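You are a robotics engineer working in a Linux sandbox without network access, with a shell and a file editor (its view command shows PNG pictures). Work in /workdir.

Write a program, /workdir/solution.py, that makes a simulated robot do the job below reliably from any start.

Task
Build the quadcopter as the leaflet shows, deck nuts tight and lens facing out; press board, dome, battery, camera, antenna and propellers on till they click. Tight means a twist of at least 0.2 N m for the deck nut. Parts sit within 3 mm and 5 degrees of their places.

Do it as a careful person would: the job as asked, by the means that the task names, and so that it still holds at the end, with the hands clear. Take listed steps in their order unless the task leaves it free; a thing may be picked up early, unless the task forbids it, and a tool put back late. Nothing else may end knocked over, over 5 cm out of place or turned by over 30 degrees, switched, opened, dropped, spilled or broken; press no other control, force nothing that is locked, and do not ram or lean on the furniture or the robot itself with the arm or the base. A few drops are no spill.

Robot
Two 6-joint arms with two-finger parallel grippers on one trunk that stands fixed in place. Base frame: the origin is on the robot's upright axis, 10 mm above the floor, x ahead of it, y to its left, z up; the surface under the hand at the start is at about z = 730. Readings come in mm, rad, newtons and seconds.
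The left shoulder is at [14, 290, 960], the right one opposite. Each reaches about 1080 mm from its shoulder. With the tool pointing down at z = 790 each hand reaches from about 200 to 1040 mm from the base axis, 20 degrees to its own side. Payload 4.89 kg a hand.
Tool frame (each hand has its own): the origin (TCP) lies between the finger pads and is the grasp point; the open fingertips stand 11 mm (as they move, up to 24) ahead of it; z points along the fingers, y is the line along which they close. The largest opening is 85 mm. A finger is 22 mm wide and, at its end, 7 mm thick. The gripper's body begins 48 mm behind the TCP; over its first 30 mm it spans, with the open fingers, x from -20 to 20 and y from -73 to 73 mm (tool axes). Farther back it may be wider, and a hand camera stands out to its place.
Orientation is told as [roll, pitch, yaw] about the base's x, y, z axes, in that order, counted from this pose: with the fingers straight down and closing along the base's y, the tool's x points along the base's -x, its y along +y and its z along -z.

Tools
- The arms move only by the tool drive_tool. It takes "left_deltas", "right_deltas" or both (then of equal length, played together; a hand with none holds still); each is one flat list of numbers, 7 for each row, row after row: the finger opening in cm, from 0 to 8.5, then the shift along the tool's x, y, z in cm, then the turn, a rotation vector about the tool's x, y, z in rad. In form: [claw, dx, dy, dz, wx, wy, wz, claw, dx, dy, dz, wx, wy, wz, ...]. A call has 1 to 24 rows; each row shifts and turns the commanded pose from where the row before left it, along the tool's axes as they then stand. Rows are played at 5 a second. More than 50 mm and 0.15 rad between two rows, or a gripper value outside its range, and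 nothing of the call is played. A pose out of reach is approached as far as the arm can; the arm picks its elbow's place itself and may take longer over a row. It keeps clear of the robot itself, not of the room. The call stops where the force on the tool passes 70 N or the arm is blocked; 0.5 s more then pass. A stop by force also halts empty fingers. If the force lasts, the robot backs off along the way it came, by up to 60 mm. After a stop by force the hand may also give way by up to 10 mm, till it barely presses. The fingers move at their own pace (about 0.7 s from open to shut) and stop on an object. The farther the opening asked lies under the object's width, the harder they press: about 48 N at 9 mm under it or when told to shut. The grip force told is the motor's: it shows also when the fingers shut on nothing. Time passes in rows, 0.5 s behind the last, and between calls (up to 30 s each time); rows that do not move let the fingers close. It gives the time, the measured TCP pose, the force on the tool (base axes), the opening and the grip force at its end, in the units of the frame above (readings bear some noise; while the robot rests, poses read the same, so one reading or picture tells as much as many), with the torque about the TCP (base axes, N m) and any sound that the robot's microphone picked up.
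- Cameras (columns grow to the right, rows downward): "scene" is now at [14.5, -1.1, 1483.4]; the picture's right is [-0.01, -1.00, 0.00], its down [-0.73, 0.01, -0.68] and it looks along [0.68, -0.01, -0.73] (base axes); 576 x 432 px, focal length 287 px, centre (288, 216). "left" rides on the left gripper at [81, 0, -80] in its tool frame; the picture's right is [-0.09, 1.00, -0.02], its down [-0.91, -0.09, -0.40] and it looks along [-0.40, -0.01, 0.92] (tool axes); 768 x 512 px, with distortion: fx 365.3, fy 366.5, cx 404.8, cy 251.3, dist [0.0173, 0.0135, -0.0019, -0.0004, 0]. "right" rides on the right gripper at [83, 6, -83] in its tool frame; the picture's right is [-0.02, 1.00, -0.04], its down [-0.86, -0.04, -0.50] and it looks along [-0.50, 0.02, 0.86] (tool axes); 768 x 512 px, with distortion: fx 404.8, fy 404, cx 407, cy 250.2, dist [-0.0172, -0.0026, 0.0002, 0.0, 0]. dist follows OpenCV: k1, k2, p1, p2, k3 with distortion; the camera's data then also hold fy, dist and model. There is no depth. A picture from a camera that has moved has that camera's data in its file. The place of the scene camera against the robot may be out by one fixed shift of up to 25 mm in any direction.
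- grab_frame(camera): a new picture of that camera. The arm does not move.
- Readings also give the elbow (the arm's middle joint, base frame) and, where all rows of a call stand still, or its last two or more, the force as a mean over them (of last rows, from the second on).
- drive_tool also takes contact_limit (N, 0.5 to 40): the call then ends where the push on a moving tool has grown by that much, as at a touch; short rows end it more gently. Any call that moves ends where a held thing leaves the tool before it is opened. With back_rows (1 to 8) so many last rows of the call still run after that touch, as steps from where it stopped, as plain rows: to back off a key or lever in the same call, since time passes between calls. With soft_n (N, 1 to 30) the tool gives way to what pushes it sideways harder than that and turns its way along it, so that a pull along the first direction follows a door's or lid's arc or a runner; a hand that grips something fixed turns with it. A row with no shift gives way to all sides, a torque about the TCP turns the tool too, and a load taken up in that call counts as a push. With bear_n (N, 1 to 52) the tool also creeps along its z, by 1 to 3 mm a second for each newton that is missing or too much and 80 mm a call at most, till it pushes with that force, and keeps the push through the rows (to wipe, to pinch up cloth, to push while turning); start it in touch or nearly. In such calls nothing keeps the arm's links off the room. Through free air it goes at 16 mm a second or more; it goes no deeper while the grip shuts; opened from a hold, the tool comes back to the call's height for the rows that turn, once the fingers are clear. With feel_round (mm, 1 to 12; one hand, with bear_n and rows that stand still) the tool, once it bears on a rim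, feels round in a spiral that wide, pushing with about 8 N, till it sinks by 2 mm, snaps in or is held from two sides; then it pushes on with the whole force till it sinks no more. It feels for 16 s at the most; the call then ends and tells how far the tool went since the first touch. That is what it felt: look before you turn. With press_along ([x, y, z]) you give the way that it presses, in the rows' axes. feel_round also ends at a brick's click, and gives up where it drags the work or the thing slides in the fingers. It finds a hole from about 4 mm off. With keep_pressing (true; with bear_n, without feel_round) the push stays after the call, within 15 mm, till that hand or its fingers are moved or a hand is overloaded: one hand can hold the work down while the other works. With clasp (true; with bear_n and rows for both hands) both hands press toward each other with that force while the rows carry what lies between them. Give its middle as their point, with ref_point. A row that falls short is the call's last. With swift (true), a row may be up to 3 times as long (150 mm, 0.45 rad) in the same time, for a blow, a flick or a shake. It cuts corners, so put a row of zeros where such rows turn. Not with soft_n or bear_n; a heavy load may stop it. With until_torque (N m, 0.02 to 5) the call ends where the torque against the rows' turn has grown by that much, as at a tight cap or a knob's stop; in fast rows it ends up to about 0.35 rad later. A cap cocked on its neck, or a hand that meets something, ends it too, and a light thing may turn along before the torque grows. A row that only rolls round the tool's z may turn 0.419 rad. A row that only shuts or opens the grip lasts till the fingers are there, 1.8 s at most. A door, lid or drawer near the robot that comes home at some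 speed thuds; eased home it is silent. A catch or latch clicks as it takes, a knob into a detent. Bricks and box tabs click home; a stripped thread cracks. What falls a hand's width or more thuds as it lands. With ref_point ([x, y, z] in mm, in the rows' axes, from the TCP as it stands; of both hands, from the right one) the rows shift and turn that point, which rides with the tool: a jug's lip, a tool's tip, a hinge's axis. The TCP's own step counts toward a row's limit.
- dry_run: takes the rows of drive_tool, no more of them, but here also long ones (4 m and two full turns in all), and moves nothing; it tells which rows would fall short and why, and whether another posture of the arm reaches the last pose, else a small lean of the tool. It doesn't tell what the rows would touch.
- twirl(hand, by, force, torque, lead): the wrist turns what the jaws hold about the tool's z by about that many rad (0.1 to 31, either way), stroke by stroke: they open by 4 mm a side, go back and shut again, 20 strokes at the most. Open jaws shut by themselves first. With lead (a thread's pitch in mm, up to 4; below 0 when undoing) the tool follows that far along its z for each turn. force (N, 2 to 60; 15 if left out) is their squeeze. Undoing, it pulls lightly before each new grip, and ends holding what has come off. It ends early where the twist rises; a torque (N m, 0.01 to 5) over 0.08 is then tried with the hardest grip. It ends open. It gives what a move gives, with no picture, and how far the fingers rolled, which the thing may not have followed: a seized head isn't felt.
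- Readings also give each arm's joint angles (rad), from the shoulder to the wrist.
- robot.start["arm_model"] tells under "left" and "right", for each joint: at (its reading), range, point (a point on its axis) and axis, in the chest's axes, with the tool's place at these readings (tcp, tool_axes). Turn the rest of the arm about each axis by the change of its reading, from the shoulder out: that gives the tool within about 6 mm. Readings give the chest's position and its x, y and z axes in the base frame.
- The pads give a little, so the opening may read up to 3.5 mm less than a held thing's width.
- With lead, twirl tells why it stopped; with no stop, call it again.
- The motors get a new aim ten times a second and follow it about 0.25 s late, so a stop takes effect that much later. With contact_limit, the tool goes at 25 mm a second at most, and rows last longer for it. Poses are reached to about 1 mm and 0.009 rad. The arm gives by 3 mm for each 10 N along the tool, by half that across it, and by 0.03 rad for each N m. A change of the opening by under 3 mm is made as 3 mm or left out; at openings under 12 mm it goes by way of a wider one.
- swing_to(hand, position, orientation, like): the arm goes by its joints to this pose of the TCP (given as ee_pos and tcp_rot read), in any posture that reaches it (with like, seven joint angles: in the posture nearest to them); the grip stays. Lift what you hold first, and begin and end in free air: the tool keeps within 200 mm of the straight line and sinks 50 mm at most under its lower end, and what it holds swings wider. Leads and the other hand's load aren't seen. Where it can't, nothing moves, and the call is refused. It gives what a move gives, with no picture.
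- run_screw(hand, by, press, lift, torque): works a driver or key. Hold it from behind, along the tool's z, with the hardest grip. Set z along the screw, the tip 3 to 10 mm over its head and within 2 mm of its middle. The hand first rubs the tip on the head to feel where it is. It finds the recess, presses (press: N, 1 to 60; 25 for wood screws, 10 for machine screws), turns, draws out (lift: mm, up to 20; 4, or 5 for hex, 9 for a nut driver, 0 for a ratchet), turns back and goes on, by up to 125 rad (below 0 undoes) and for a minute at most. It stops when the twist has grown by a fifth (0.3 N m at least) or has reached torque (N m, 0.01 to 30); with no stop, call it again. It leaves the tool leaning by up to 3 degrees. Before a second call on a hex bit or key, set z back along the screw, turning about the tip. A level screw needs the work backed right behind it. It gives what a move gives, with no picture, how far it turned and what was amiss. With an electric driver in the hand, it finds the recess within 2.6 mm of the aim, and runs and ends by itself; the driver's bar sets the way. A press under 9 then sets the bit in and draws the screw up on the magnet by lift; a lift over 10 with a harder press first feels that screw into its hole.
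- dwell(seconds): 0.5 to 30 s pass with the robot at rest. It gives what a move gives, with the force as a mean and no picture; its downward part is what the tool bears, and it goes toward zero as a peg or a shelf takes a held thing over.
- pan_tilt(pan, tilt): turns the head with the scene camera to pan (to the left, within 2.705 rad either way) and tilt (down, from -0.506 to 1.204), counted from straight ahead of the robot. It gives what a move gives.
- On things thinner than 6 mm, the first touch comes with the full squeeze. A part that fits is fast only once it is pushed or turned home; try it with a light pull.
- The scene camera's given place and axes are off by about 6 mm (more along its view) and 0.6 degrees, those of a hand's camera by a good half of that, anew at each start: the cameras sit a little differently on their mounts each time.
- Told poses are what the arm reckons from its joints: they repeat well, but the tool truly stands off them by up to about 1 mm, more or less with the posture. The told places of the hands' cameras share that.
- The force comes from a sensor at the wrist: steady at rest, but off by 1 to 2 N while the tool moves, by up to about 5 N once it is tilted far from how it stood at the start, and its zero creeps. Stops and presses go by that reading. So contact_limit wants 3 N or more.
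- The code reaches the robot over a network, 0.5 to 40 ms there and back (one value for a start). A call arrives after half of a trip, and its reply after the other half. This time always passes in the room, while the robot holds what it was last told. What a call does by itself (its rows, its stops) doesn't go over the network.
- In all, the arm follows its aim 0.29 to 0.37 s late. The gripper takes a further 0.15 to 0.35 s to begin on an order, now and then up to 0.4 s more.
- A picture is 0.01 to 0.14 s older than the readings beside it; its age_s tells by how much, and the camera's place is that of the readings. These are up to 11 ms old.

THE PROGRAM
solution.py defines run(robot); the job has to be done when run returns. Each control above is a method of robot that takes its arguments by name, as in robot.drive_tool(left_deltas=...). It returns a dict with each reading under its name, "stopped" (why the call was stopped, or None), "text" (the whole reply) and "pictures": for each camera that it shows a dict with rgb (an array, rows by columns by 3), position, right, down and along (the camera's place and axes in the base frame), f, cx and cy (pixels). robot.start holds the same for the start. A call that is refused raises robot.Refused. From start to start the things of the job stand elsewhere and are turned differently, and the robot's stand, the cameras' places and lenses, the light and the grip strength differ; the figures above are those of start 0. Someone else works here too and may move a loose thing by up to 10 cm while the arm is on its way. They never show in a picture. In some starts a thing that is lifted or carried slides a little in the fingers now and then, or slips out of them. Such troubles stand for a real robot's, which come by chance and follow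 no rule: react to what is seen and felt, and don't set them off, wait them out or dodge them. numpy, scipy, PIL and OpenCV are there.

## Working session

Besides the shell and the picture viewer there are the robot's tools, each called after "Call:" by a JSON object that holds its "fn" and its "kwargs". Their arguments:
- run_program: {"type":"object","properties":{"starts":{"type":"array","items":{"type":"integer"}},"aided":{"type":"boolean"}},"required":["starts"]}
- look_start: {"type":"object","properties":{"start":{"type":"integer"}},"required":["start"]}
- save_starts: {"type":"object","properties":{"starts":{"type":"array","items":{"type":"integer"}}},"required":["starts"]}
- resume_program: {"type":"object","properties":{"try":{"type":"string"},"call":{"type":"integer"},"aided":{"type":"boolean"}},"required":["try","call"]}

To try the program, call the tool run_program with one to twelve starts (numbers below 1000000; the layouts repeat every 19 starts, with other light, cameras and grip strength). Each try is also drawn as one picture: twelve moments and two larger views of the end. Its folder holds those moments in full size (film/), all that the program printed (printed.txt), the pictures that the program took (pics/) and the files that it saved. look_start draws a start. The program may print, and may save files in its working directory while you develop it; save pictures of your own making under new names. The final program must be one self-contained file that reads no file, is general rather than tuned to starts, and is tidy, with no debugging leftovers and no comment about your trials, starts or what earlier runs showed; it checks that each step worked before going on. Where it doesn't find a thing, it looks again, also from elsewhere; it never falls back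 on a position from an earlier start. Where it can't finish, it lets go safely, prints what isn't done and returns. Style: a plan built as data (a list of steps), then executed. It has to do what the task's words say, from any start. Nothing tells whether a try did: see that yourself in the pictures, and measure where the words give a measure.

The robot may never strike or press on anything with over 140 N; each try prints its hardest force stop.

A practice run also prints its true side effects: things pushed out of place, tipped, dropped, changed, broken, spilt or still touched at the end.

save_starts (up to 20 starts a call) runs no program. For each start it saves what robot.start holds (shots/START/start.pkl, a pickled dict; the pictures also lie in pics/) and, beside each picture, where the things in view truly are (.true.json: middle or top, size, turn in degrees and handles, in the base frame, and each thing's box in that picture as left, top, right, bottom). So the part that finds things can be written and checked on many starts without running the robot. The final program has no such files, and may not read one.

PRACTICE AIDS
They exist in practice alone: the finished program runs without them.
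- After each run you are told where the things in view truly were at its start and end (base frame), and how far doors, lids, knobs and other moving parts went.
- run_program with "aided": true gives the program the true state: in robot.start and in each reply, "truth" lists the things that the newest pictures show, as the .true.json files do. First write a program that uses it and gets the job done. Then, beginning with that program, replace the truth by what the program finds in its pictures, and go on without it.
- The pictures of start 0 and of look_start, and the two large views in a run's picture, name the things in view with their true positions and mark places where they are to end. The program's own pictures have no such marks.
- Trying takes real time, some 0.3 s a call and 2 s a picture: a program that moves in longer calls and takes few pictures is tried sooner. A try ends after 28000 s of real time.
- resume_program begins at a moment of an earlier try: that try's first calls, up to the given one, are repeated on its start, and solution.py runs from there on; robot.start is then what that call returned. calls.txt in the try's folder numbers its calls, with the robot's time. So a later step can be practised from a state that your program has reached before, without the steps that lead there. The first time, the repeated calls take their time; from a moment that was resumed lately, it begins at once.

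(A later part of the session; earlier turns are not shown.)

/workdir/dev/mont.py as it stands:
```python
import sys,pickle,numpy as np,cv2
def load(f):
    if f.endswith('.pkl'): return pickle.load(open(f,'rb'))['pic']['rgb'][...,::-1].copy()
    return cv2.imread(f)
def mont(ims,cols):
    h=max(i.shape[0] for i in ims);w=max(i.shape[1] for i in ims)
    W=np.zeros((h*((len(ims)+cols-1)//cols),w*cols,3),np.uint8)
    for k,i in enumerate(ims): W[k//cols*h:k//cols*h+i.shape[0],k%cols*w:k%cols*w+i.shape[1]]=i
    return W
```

View /workdir/v/b.png

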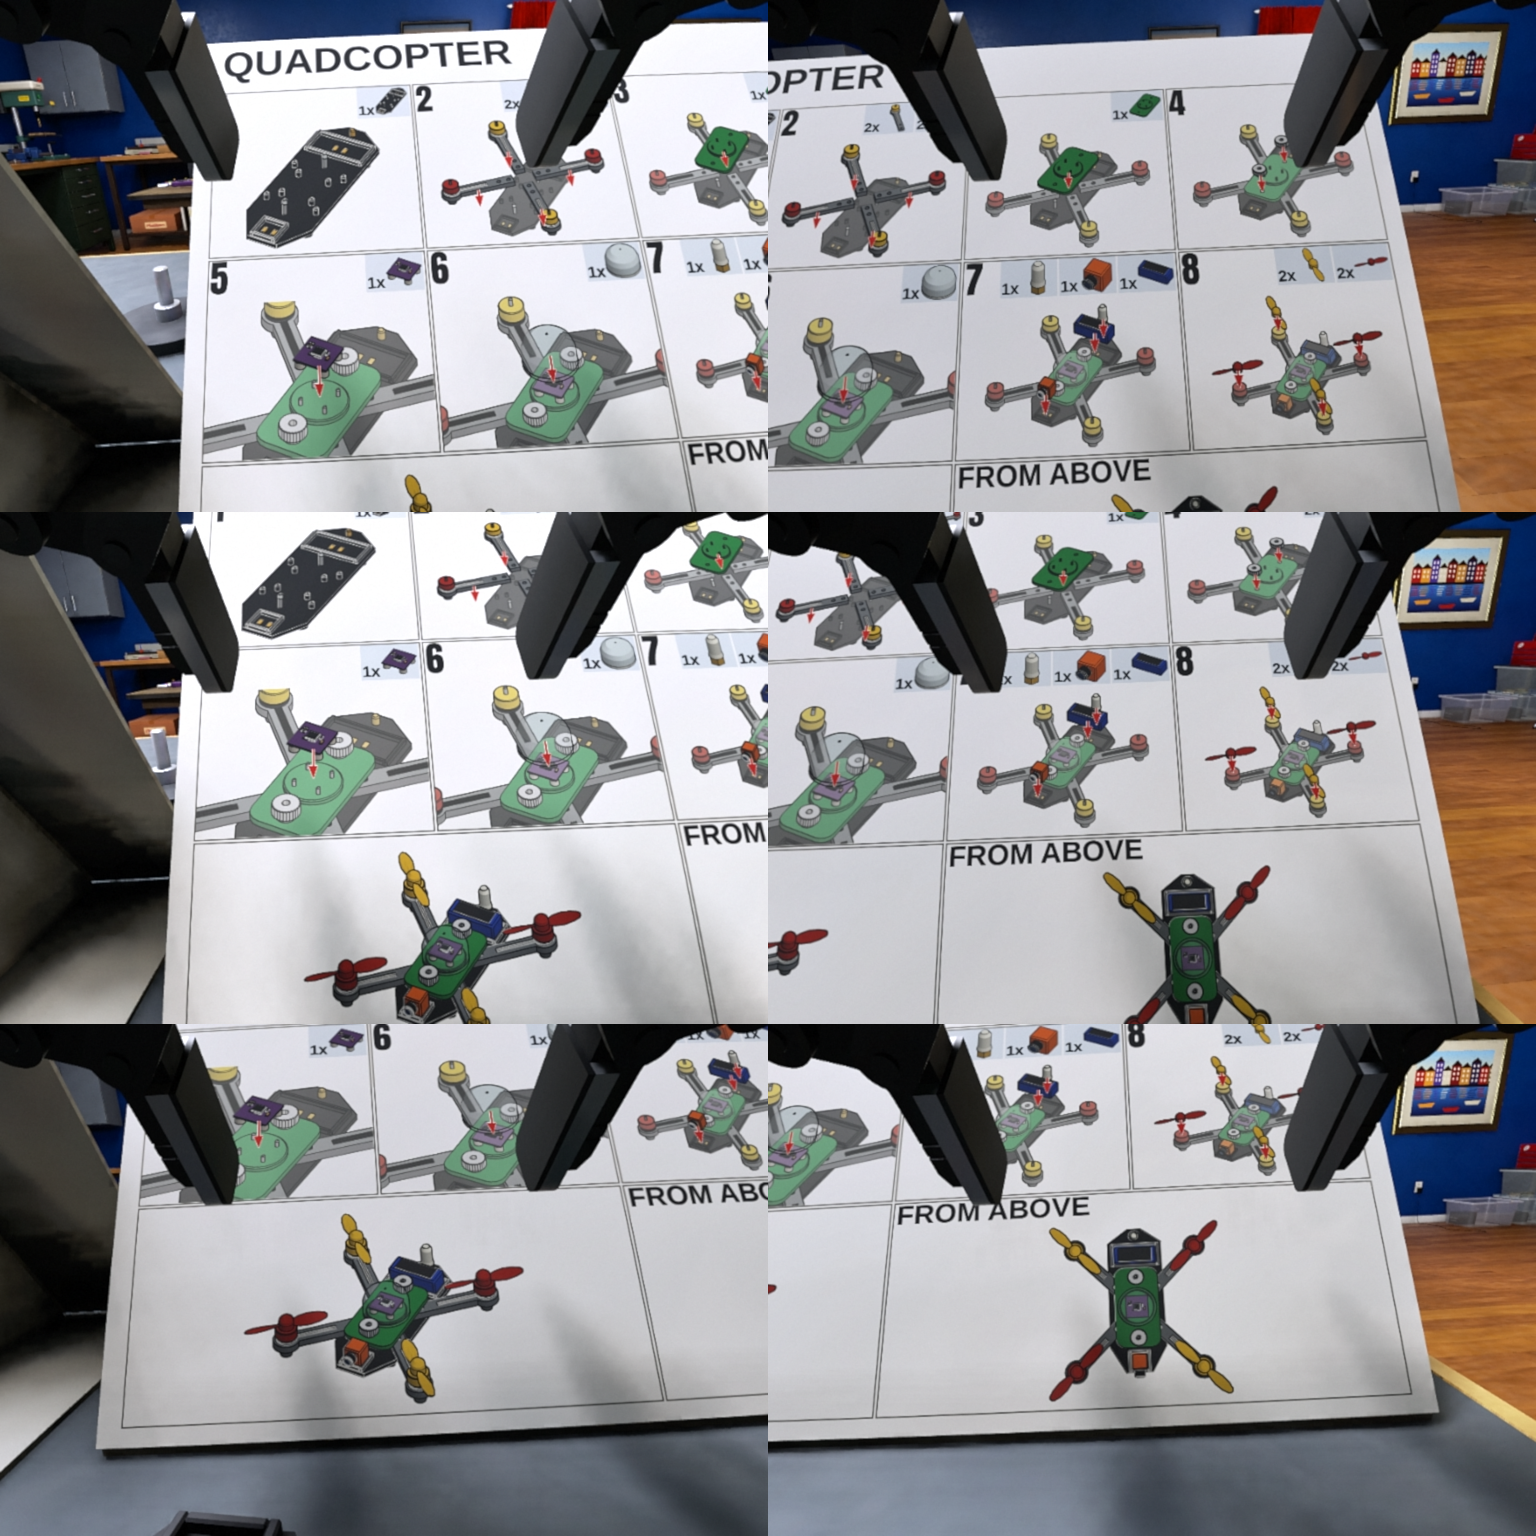

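```bash
cd /workdir; python3 -c "
import sys;sys.path.append('dev')
from mont import *
L=lambda n:cv2.rotate(load(f'runs/004_start0/{n}.pkl'),cv2.ROTATE_180)
def Z(im,x,y,r,o=400): return cv2.resize(im[y-r:y+r,x-r:x+r],(o,o),interpolation=cv2.INTER_CUBIC)
ims=[Z(L('leaf5'),370,282,30),Z(L('leaf0'),320,360,50)]
for n,r in [('board0',70),('board1',70),('board2',70),('nut0',60),('nut1',60),('cam0',70),('cam1',70),('ant0',70),('ant1',70),('ant2',70),('prop0',140),('arm1',150),('dome1',90),('batt1',100)]:
    ims.append(Z(L(n),360,261,r))
cv2.imwrite('v/b.png',mont(ims,4))
"
```

```text
(no output)
```

View /workdir/v/b.png

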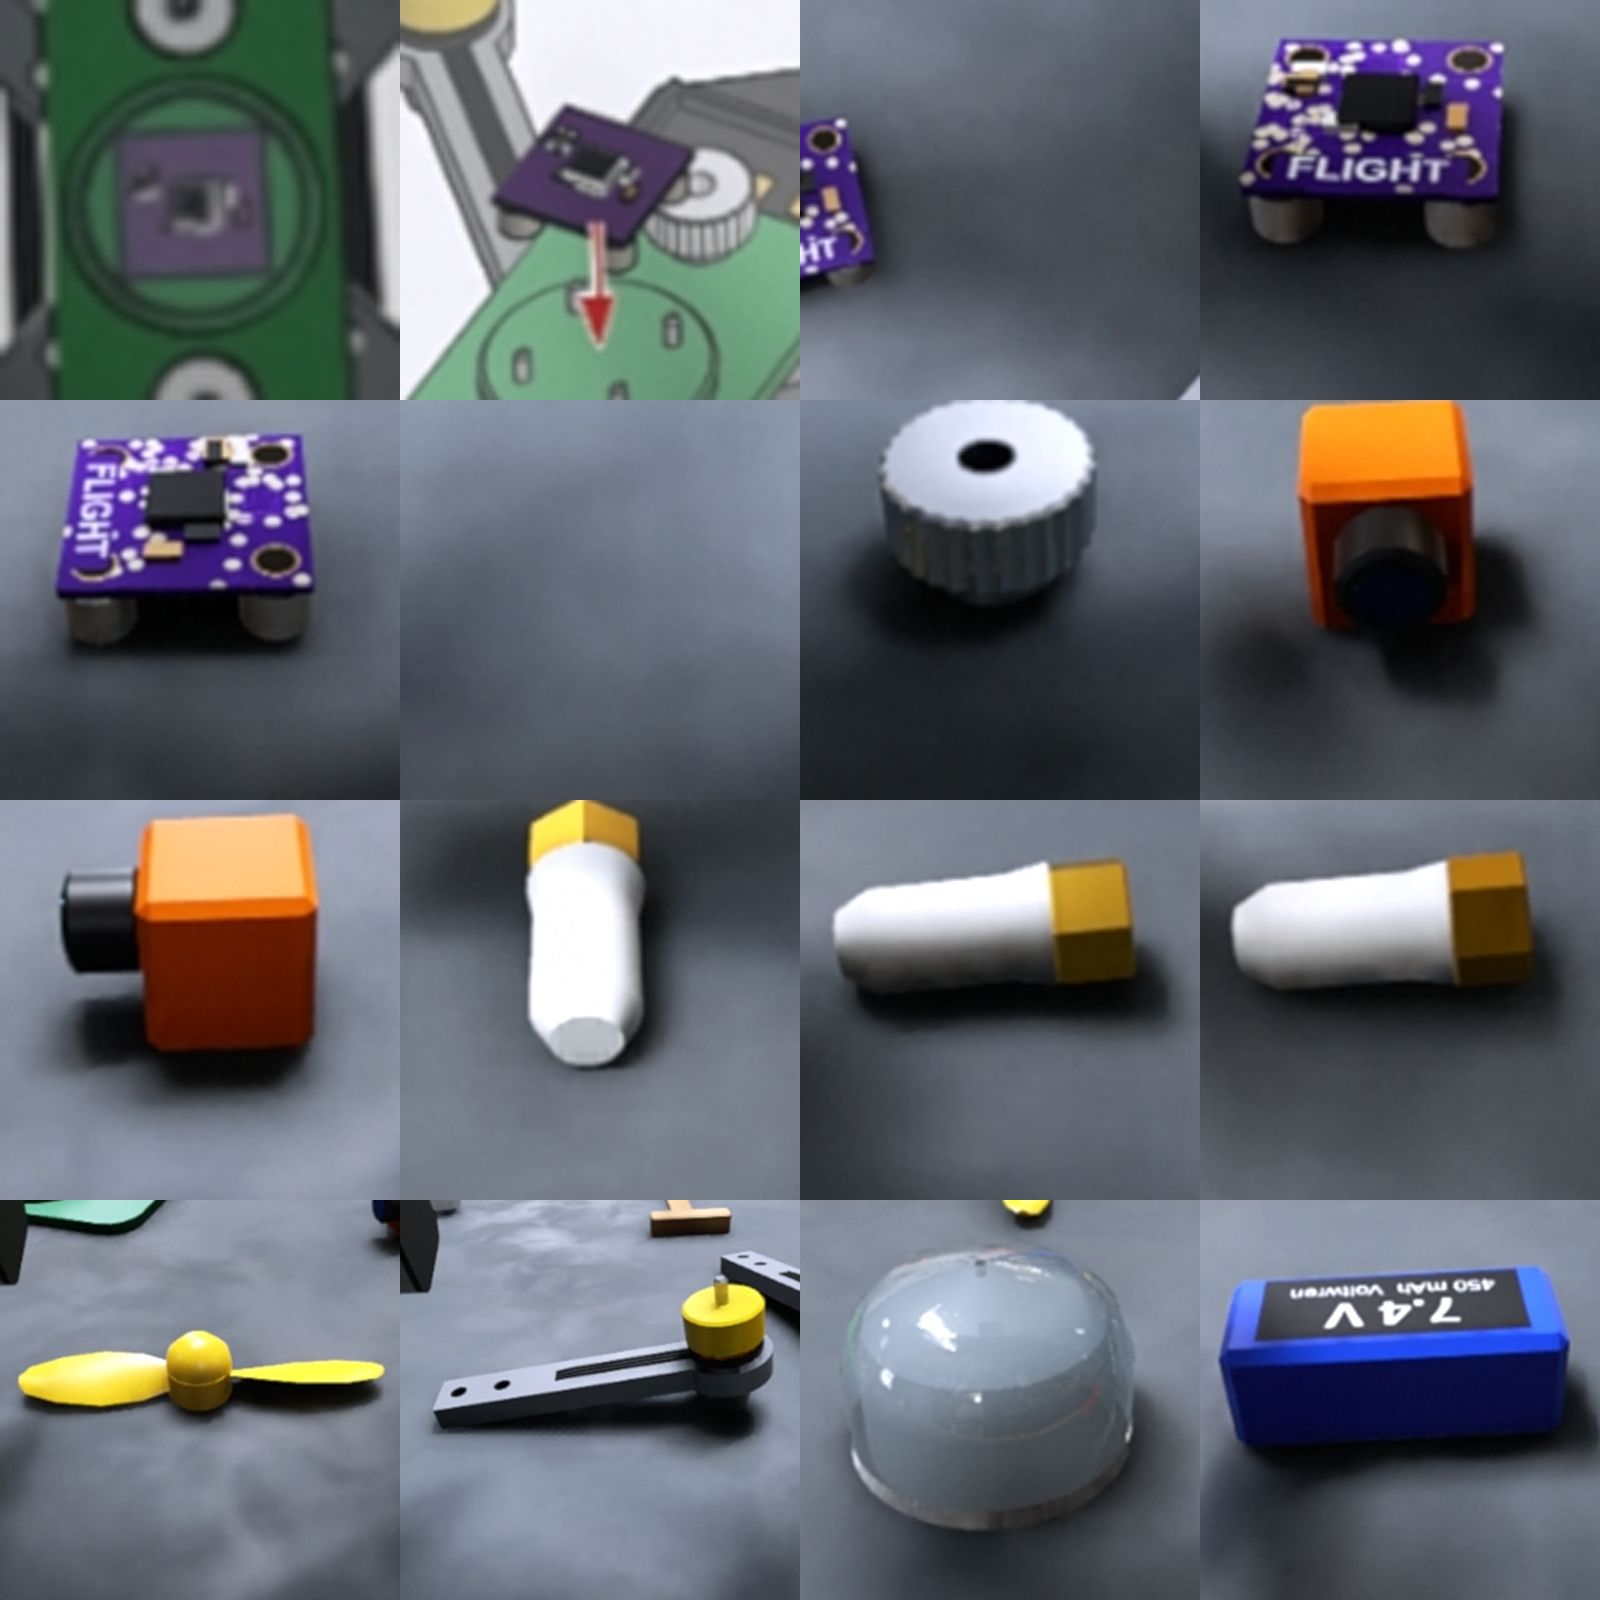

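```bash
cd /workdir; grep -a stopped runs/004_start0/printed.txt | head; cat > dev/cal0.py <<'E'
import pickle,glob,numpy as np,cv2
from scipy.spatial.transform import Rotation as Rot
from scipy.optimize import least_squares
def L(f):
    d=pickle.load(open(f,'rb'));p=d['pic']
    R=np.stack([p['right'],p['down'],p['along']],1);u,_,v=np.linalg.svd(R);p['R']=u@v
    p['K']=np.array([[p['f'],0,p['cx']],[0,p['fy'],p['cy']],[0,0,1]]);p['pose']=d['pose'];p['name']=f
    return p
def proj(p,X,c=np.zeros(6)):
    R=p['R']@Rot.from_rotvec(c[3:6]).as_matrix();t=p['position']+p['R']@c[:3]
    K=p['K'].copy()
    if len(c)>6: K[0,0]*=1+c[6];K[1,1]*=1+c[6];K[0,2]+=c[7];K[1,2]+=c[8]
    return cv2.projectPoints((np.atleast_2d(X)-t)@R,np.zeros(3),np.zeros(3),K,p['dist'])[0][:,0]
if __name__=='__main__':
    V=[L(f) for f in sorted(glob.glob('runs/00[34]_start0/frame*.pkl'))]
    a=np.radians(83);Rf=Rot.from_euler('z',a).as_matrix()
    X0=np.array([[-5,57,13],[5,57,13],[-5,-76,13],[5,-76,13]])@Rf.T+[844,-77,730]
    obs=[]
    for i,p in enumerate(V):
        pp,RR=p['pose'];print(p['name'],(RR.T@(p['position']-pp)).round(1))
        im=p['rgb'].astype(float)
        s=np.minimum(im[...,0],im[...,1])
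        tp=cv2.morphologyEx(s,cv2.MORPH_TOPHAT,np.ones((21,21)))
        n,lab,st,ce=cv2.connectedComponentsWithStats((tp>45).astype(np.uint8))
        ok=[k for k in range(1,n) if 40<st[k,4]<500 and st[k,4]>0.4*st[k,2]*st[k,3]]
        uv=proj(p,X0)
        for pair in [(0,1),(2,3)]:
            m=uv[list(pair)].mean(0);ks=sorted(ok,key=lambda k:np.linalg.norm(ce[k]-m))[:2]
            d=uv[pair[1]]-uv[pair[0]];ks.sort(key=lambda k:ce[k]@d)
            if np.linalg.norm(ce[ks[1]]-ce[ks[0]]-d)<5:
                for j,k in zip(pair,ks): obs.append((i,j,ce[k]))
    print(len(obs))
    for nc in (6,9):
        def res(x): return np.concatenate([proj(V[i],x[nc:].reshape(-1,3)[j],x[:nc])[0]-u for i,j,u in obs])
        r=least_squares(res,np.r_[np.zeros(nc),X0.ravel()],loss='soft_l1',f_scale=1)
        np.set_printoptions(suppress=True,precision=4,linewidth=200)
        print(r.x[:nc],r.x[nc:].reshape(-1,3).round(2))
        e=res(r.x).reshape(-1,2)
        for i in range(len(V)): print(i,e[[k for k,o in enumerate(obs) if o[0]==i]].round(1).ravel())
E
python3 dev/cal0.py
```

```text
runs/003_start0/frame0.pkl [ 82.6   5.4 -83.1]
runs/003_start0/frame1.pkl [ 82.2   5.5 -83.1]
runs/003_start0/frame2.pkl [ 82.6   5.1 -83. ]
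runs/003_start0/frame3.pkl [ 82.5   5.1 -83.5]
runs/004_start0/frame0.pkl [ 82.6   5.1 -83.1]
runs/004_start0/frame1.pkl [ 82.3   5.1 -83.1]
runs/004_start0/frame2.pkl [ 82.4   5.4 -83.2]
runs/004_start0/frame3.pkl [ 82.5   5.3 -83.1]
runs/004_start0/frame4.pkl [ 82.2   5.  -83.1]
runs/004_start0/frame5.pkl [ 82.6   5.  -83.4]
runs/004_start0/frame6.pkl [ 82.6   5.1 -83.2]
runs/004_start0/frame7.pkl [ 82.3   5.2 -83.2]
runs/004_start0/frame8.pkl [ 82.4   5.4 -83. ]
runs/004_start0/frame9.pkl [ 82.6   5.  -83.2]
34
[-1.3486 -8.2802  1.3918  0.0003 -0.0043  0.0036] [[787.26 -74.76 744.03]
 [788.54 -65.04 744.03]
 [920.45 -92.57 744.13]
 [921.78 -82.91 744.05]]
0 [-0.1  0.3 -0.   0.2]
1 [-0.4 -0.2 -0.4 -0.2]
2 [ 0.3 -0.1  0.1  0.3]
3 [ 0.   0.1 -0.1  0.  -0.3  0.1 -0.   0. ]
4 [ 0.1 -0.2 -0.1 -0.3]
5 [-0.3 -0.1 -0.2 -0.2]
6 [-0.2  0.3 -0.1  0.2]
7 [-0.2  0.3 -0.3  0.2 -0.2  0.1  0.   0.1]
8 [ 0.3 -0.1  0.3 -0.2]
9 []
10 [1.2 0.1 1.1 0.2]
11 [ 0.1 -0.  -0.1 -0.2]
12 [-0.4 -0.4 -0.1 -0.3  0.  -0.2  0.  -0.2]
13 [-0.   0.2 -0.   0.2  0.3  0.1  0.2  0.1]
[-0.3692 -8.5505  8.8816  0.0146  0.0008  0.0047 -0.0435  4.3386 -6.0854] [[787.08 -74.65 744.08]
 [788.4  -64.9  744.1 ]
 [920.71 -92.71 744.38]
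 [922.07 -83.   744.3 ]]
0 [-0.   0.1 -0.1  0.1]
1 [-0.3 -0.2 -0.2 -0.1]
2 [ 0.1 -0.1 -0.   0.3]
3 [ 0.5 -0.   0.4 -0.1 -0.3 -0.1 -0.1 -0.1]
4 [ 0.1 -0.1 -0.2 -0.2]
5 [-0.2  0.  -0.2 -0. ]
6 [-0.2  0.3 -0.1  0.2]
7 [ 0.1  0.2 -0.   0.2 -0.3 -0.  -0.2 -0. ]
8 [ 0.2 -0.2  0.1 -0.2]
9 []
10 [0.6 0.2 0.3 0.2]
11 [-0.1 -0.2 -0.2 -0.4]
12 [-0.4 -0.4 -0.1 -0.3  0.1 -0.2  0.1 -0.2]
13 [0.1 0.3 0.1 0.3 0.2 0.3 0.2 0.3]
```

```bash
cd /workdir; awk '/start/{s=$2} !/start/{print s, $0}' dev/tab.txt | grep -v "antenna" | grep -vE "\] -?[0-9]+ 0 \[" | grep -vE "motor arm.*\] -?[0-9]+ 9 \[" ; cat > dev/ortho0.py <<'E'
import sys;sys.path.append('dev')
from cal0 import *
from mont import mont
C=np.array([-1.3486,-8.2802,1.3918,0.0003,-0.0043,0.0036])
def ortho(p,o,ex,ey,xr,yr,k,g=10):
    xs=np.arange(xr[0],xr[1],1/k);ys=np.arange(yr[1],yr[0],-1/k)
    X,Y=np.meshgrid(xs,ys);P=np.array(o)+X[...,None]*ex+Y[...,None]*ey
    uv=proj(p,P.reshape(-1,3),C).reshape(*X.shape,2).astype(np.float32)
    im=cv2.remap(p['rgb'][...,::-1],uv[...,0],uv[...,1],cv2.INTER_CUBIC)
    im=(255*(im/255.)**0.7).astype(np.uint8)
    for x in range(int(np.ceil(xr[0]/g))*g,int(xr[1]),g):
        for y in range(int(np.ceil(yr[0]/g))*g,int(yr[1]),g):
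            cv2.circle(im,(int((x-xr[0])*k),int((yr[1]-y)*k)),1,(0,0,255),-1)
        cv2.putText(im,str(x),(int((x-xr[0])*k)-8,10),0,0.4,(0,255,255))
    for y in range(int(np.ceil(yr[0]/g))*g,int(yr[1]),g): cv2.putText(im,str(y),(0,int((yr[1]-y)*k)+4),0,0.4,(0,255,255))
    return im
def ax(a): a=np.radians(a);return np.array([np.cos(a),np.sin(a),0]),np.array([-np.sin(a),np.cos(a),0])
Z=np.array([0,0,1.])
if __name__=='__main__':
    ex,ey=ax(172.4);o=np.array([787.9,-69.9,744])-ex*66
    ims=[ortho(L('runs/004_start0/frame2.pkl'),o,ex,ey,(-90,110),(-40,40),7),ortho(L('runs/004_start0/frame4.pkl'),o,ex,Z,(-90,110),(-45,40),7)]
    cv2.imwrite('v/a.png',np.vstack(ims))
E
python3 dev/ortho0.py
```

```text
2    deck plate         [732, 36, 745] [52, 95, 14] -121 14 [730, 761] 
4    red motor arm      [632, 205, 761] [101, 26, 43] -9 1 [739, 783] 
4    yellow motor arm   [641, 264, 761] [101, 26, 43] -5 1 [739, 783] 
6    yellow motor arm   [496, 324, 759] [103, 27, 44] 5 1 [737, 782] 
14    deck plate         [482, 261, 759] [55, 101, 15] 138 9 [743, 775] 
15    deck plate         [797, 140, 755] [56, 102, 15] -177 13 [736, 774] 
18    yellow motor arm   [581, 326, 763] [101, 26, 43] -4 1 [741, 785] 
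```

View /workdir/v/a.png

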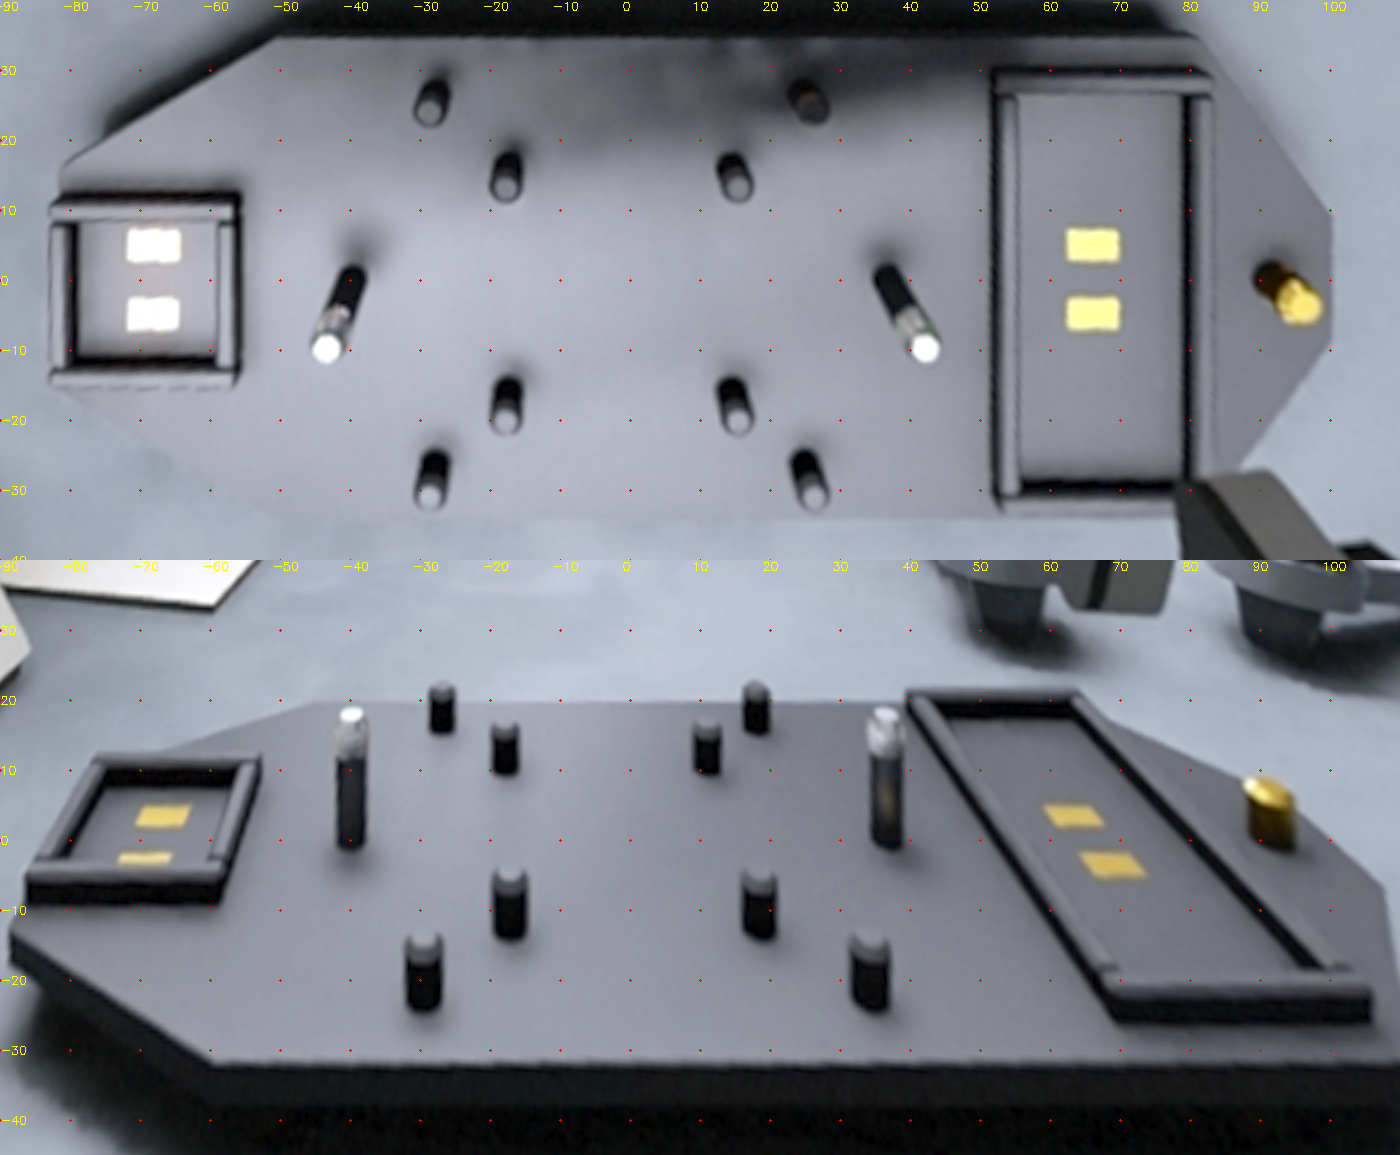

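```bash
cd /workdir; cat > dev/o1.py <<'E'
import sys;sys.path.append('dev')
from ortho0 import *
P=lambda n:L(f'runs/004_start0/{n}.pkl')
def side(n,c,a,xr,yr,k,g=5):
    ex,ey=ax(a);return ortho(P(n),[c[0],c[1],730.3],ex,Z,xr,yr,k,g)
def top(n,c,z,a,xr,yr,k,g=5):
    ex,ey=ax(a);return ortho(P(n),[c[0],c[1],730.3+z],ex,ey,xr,yr,k,g)
r1=np.hstack([side('arm1',(676,31),-19,(-60,60),(-15,55),7),top('arm0',(676,31),14,-19,(-60,60),(-35,35),7)])
r2=np.hstack([top('plate0',(676,-112),4,-45,(-60,60),(-30,30),7),side('plate1',(676,-112),-45,(-60,60),(-30,30),7)])
r3=np.hstack([side('nut1',(650,262),176,(-21,21),(-14,28),10),side('board1',(847,103),56,(-21,21),(-14,28),10),side('cam1',(778,-211),-10,(-21,21),(-10,32),10),top('ant2',(632,-422),7,111,(-21,21),(-21,21),10)])
cv2.imwrite('v/a.png',np.vstack([r1,r2,r3]))
E
python3 dev/o1.py
```

```text
(no output)
```

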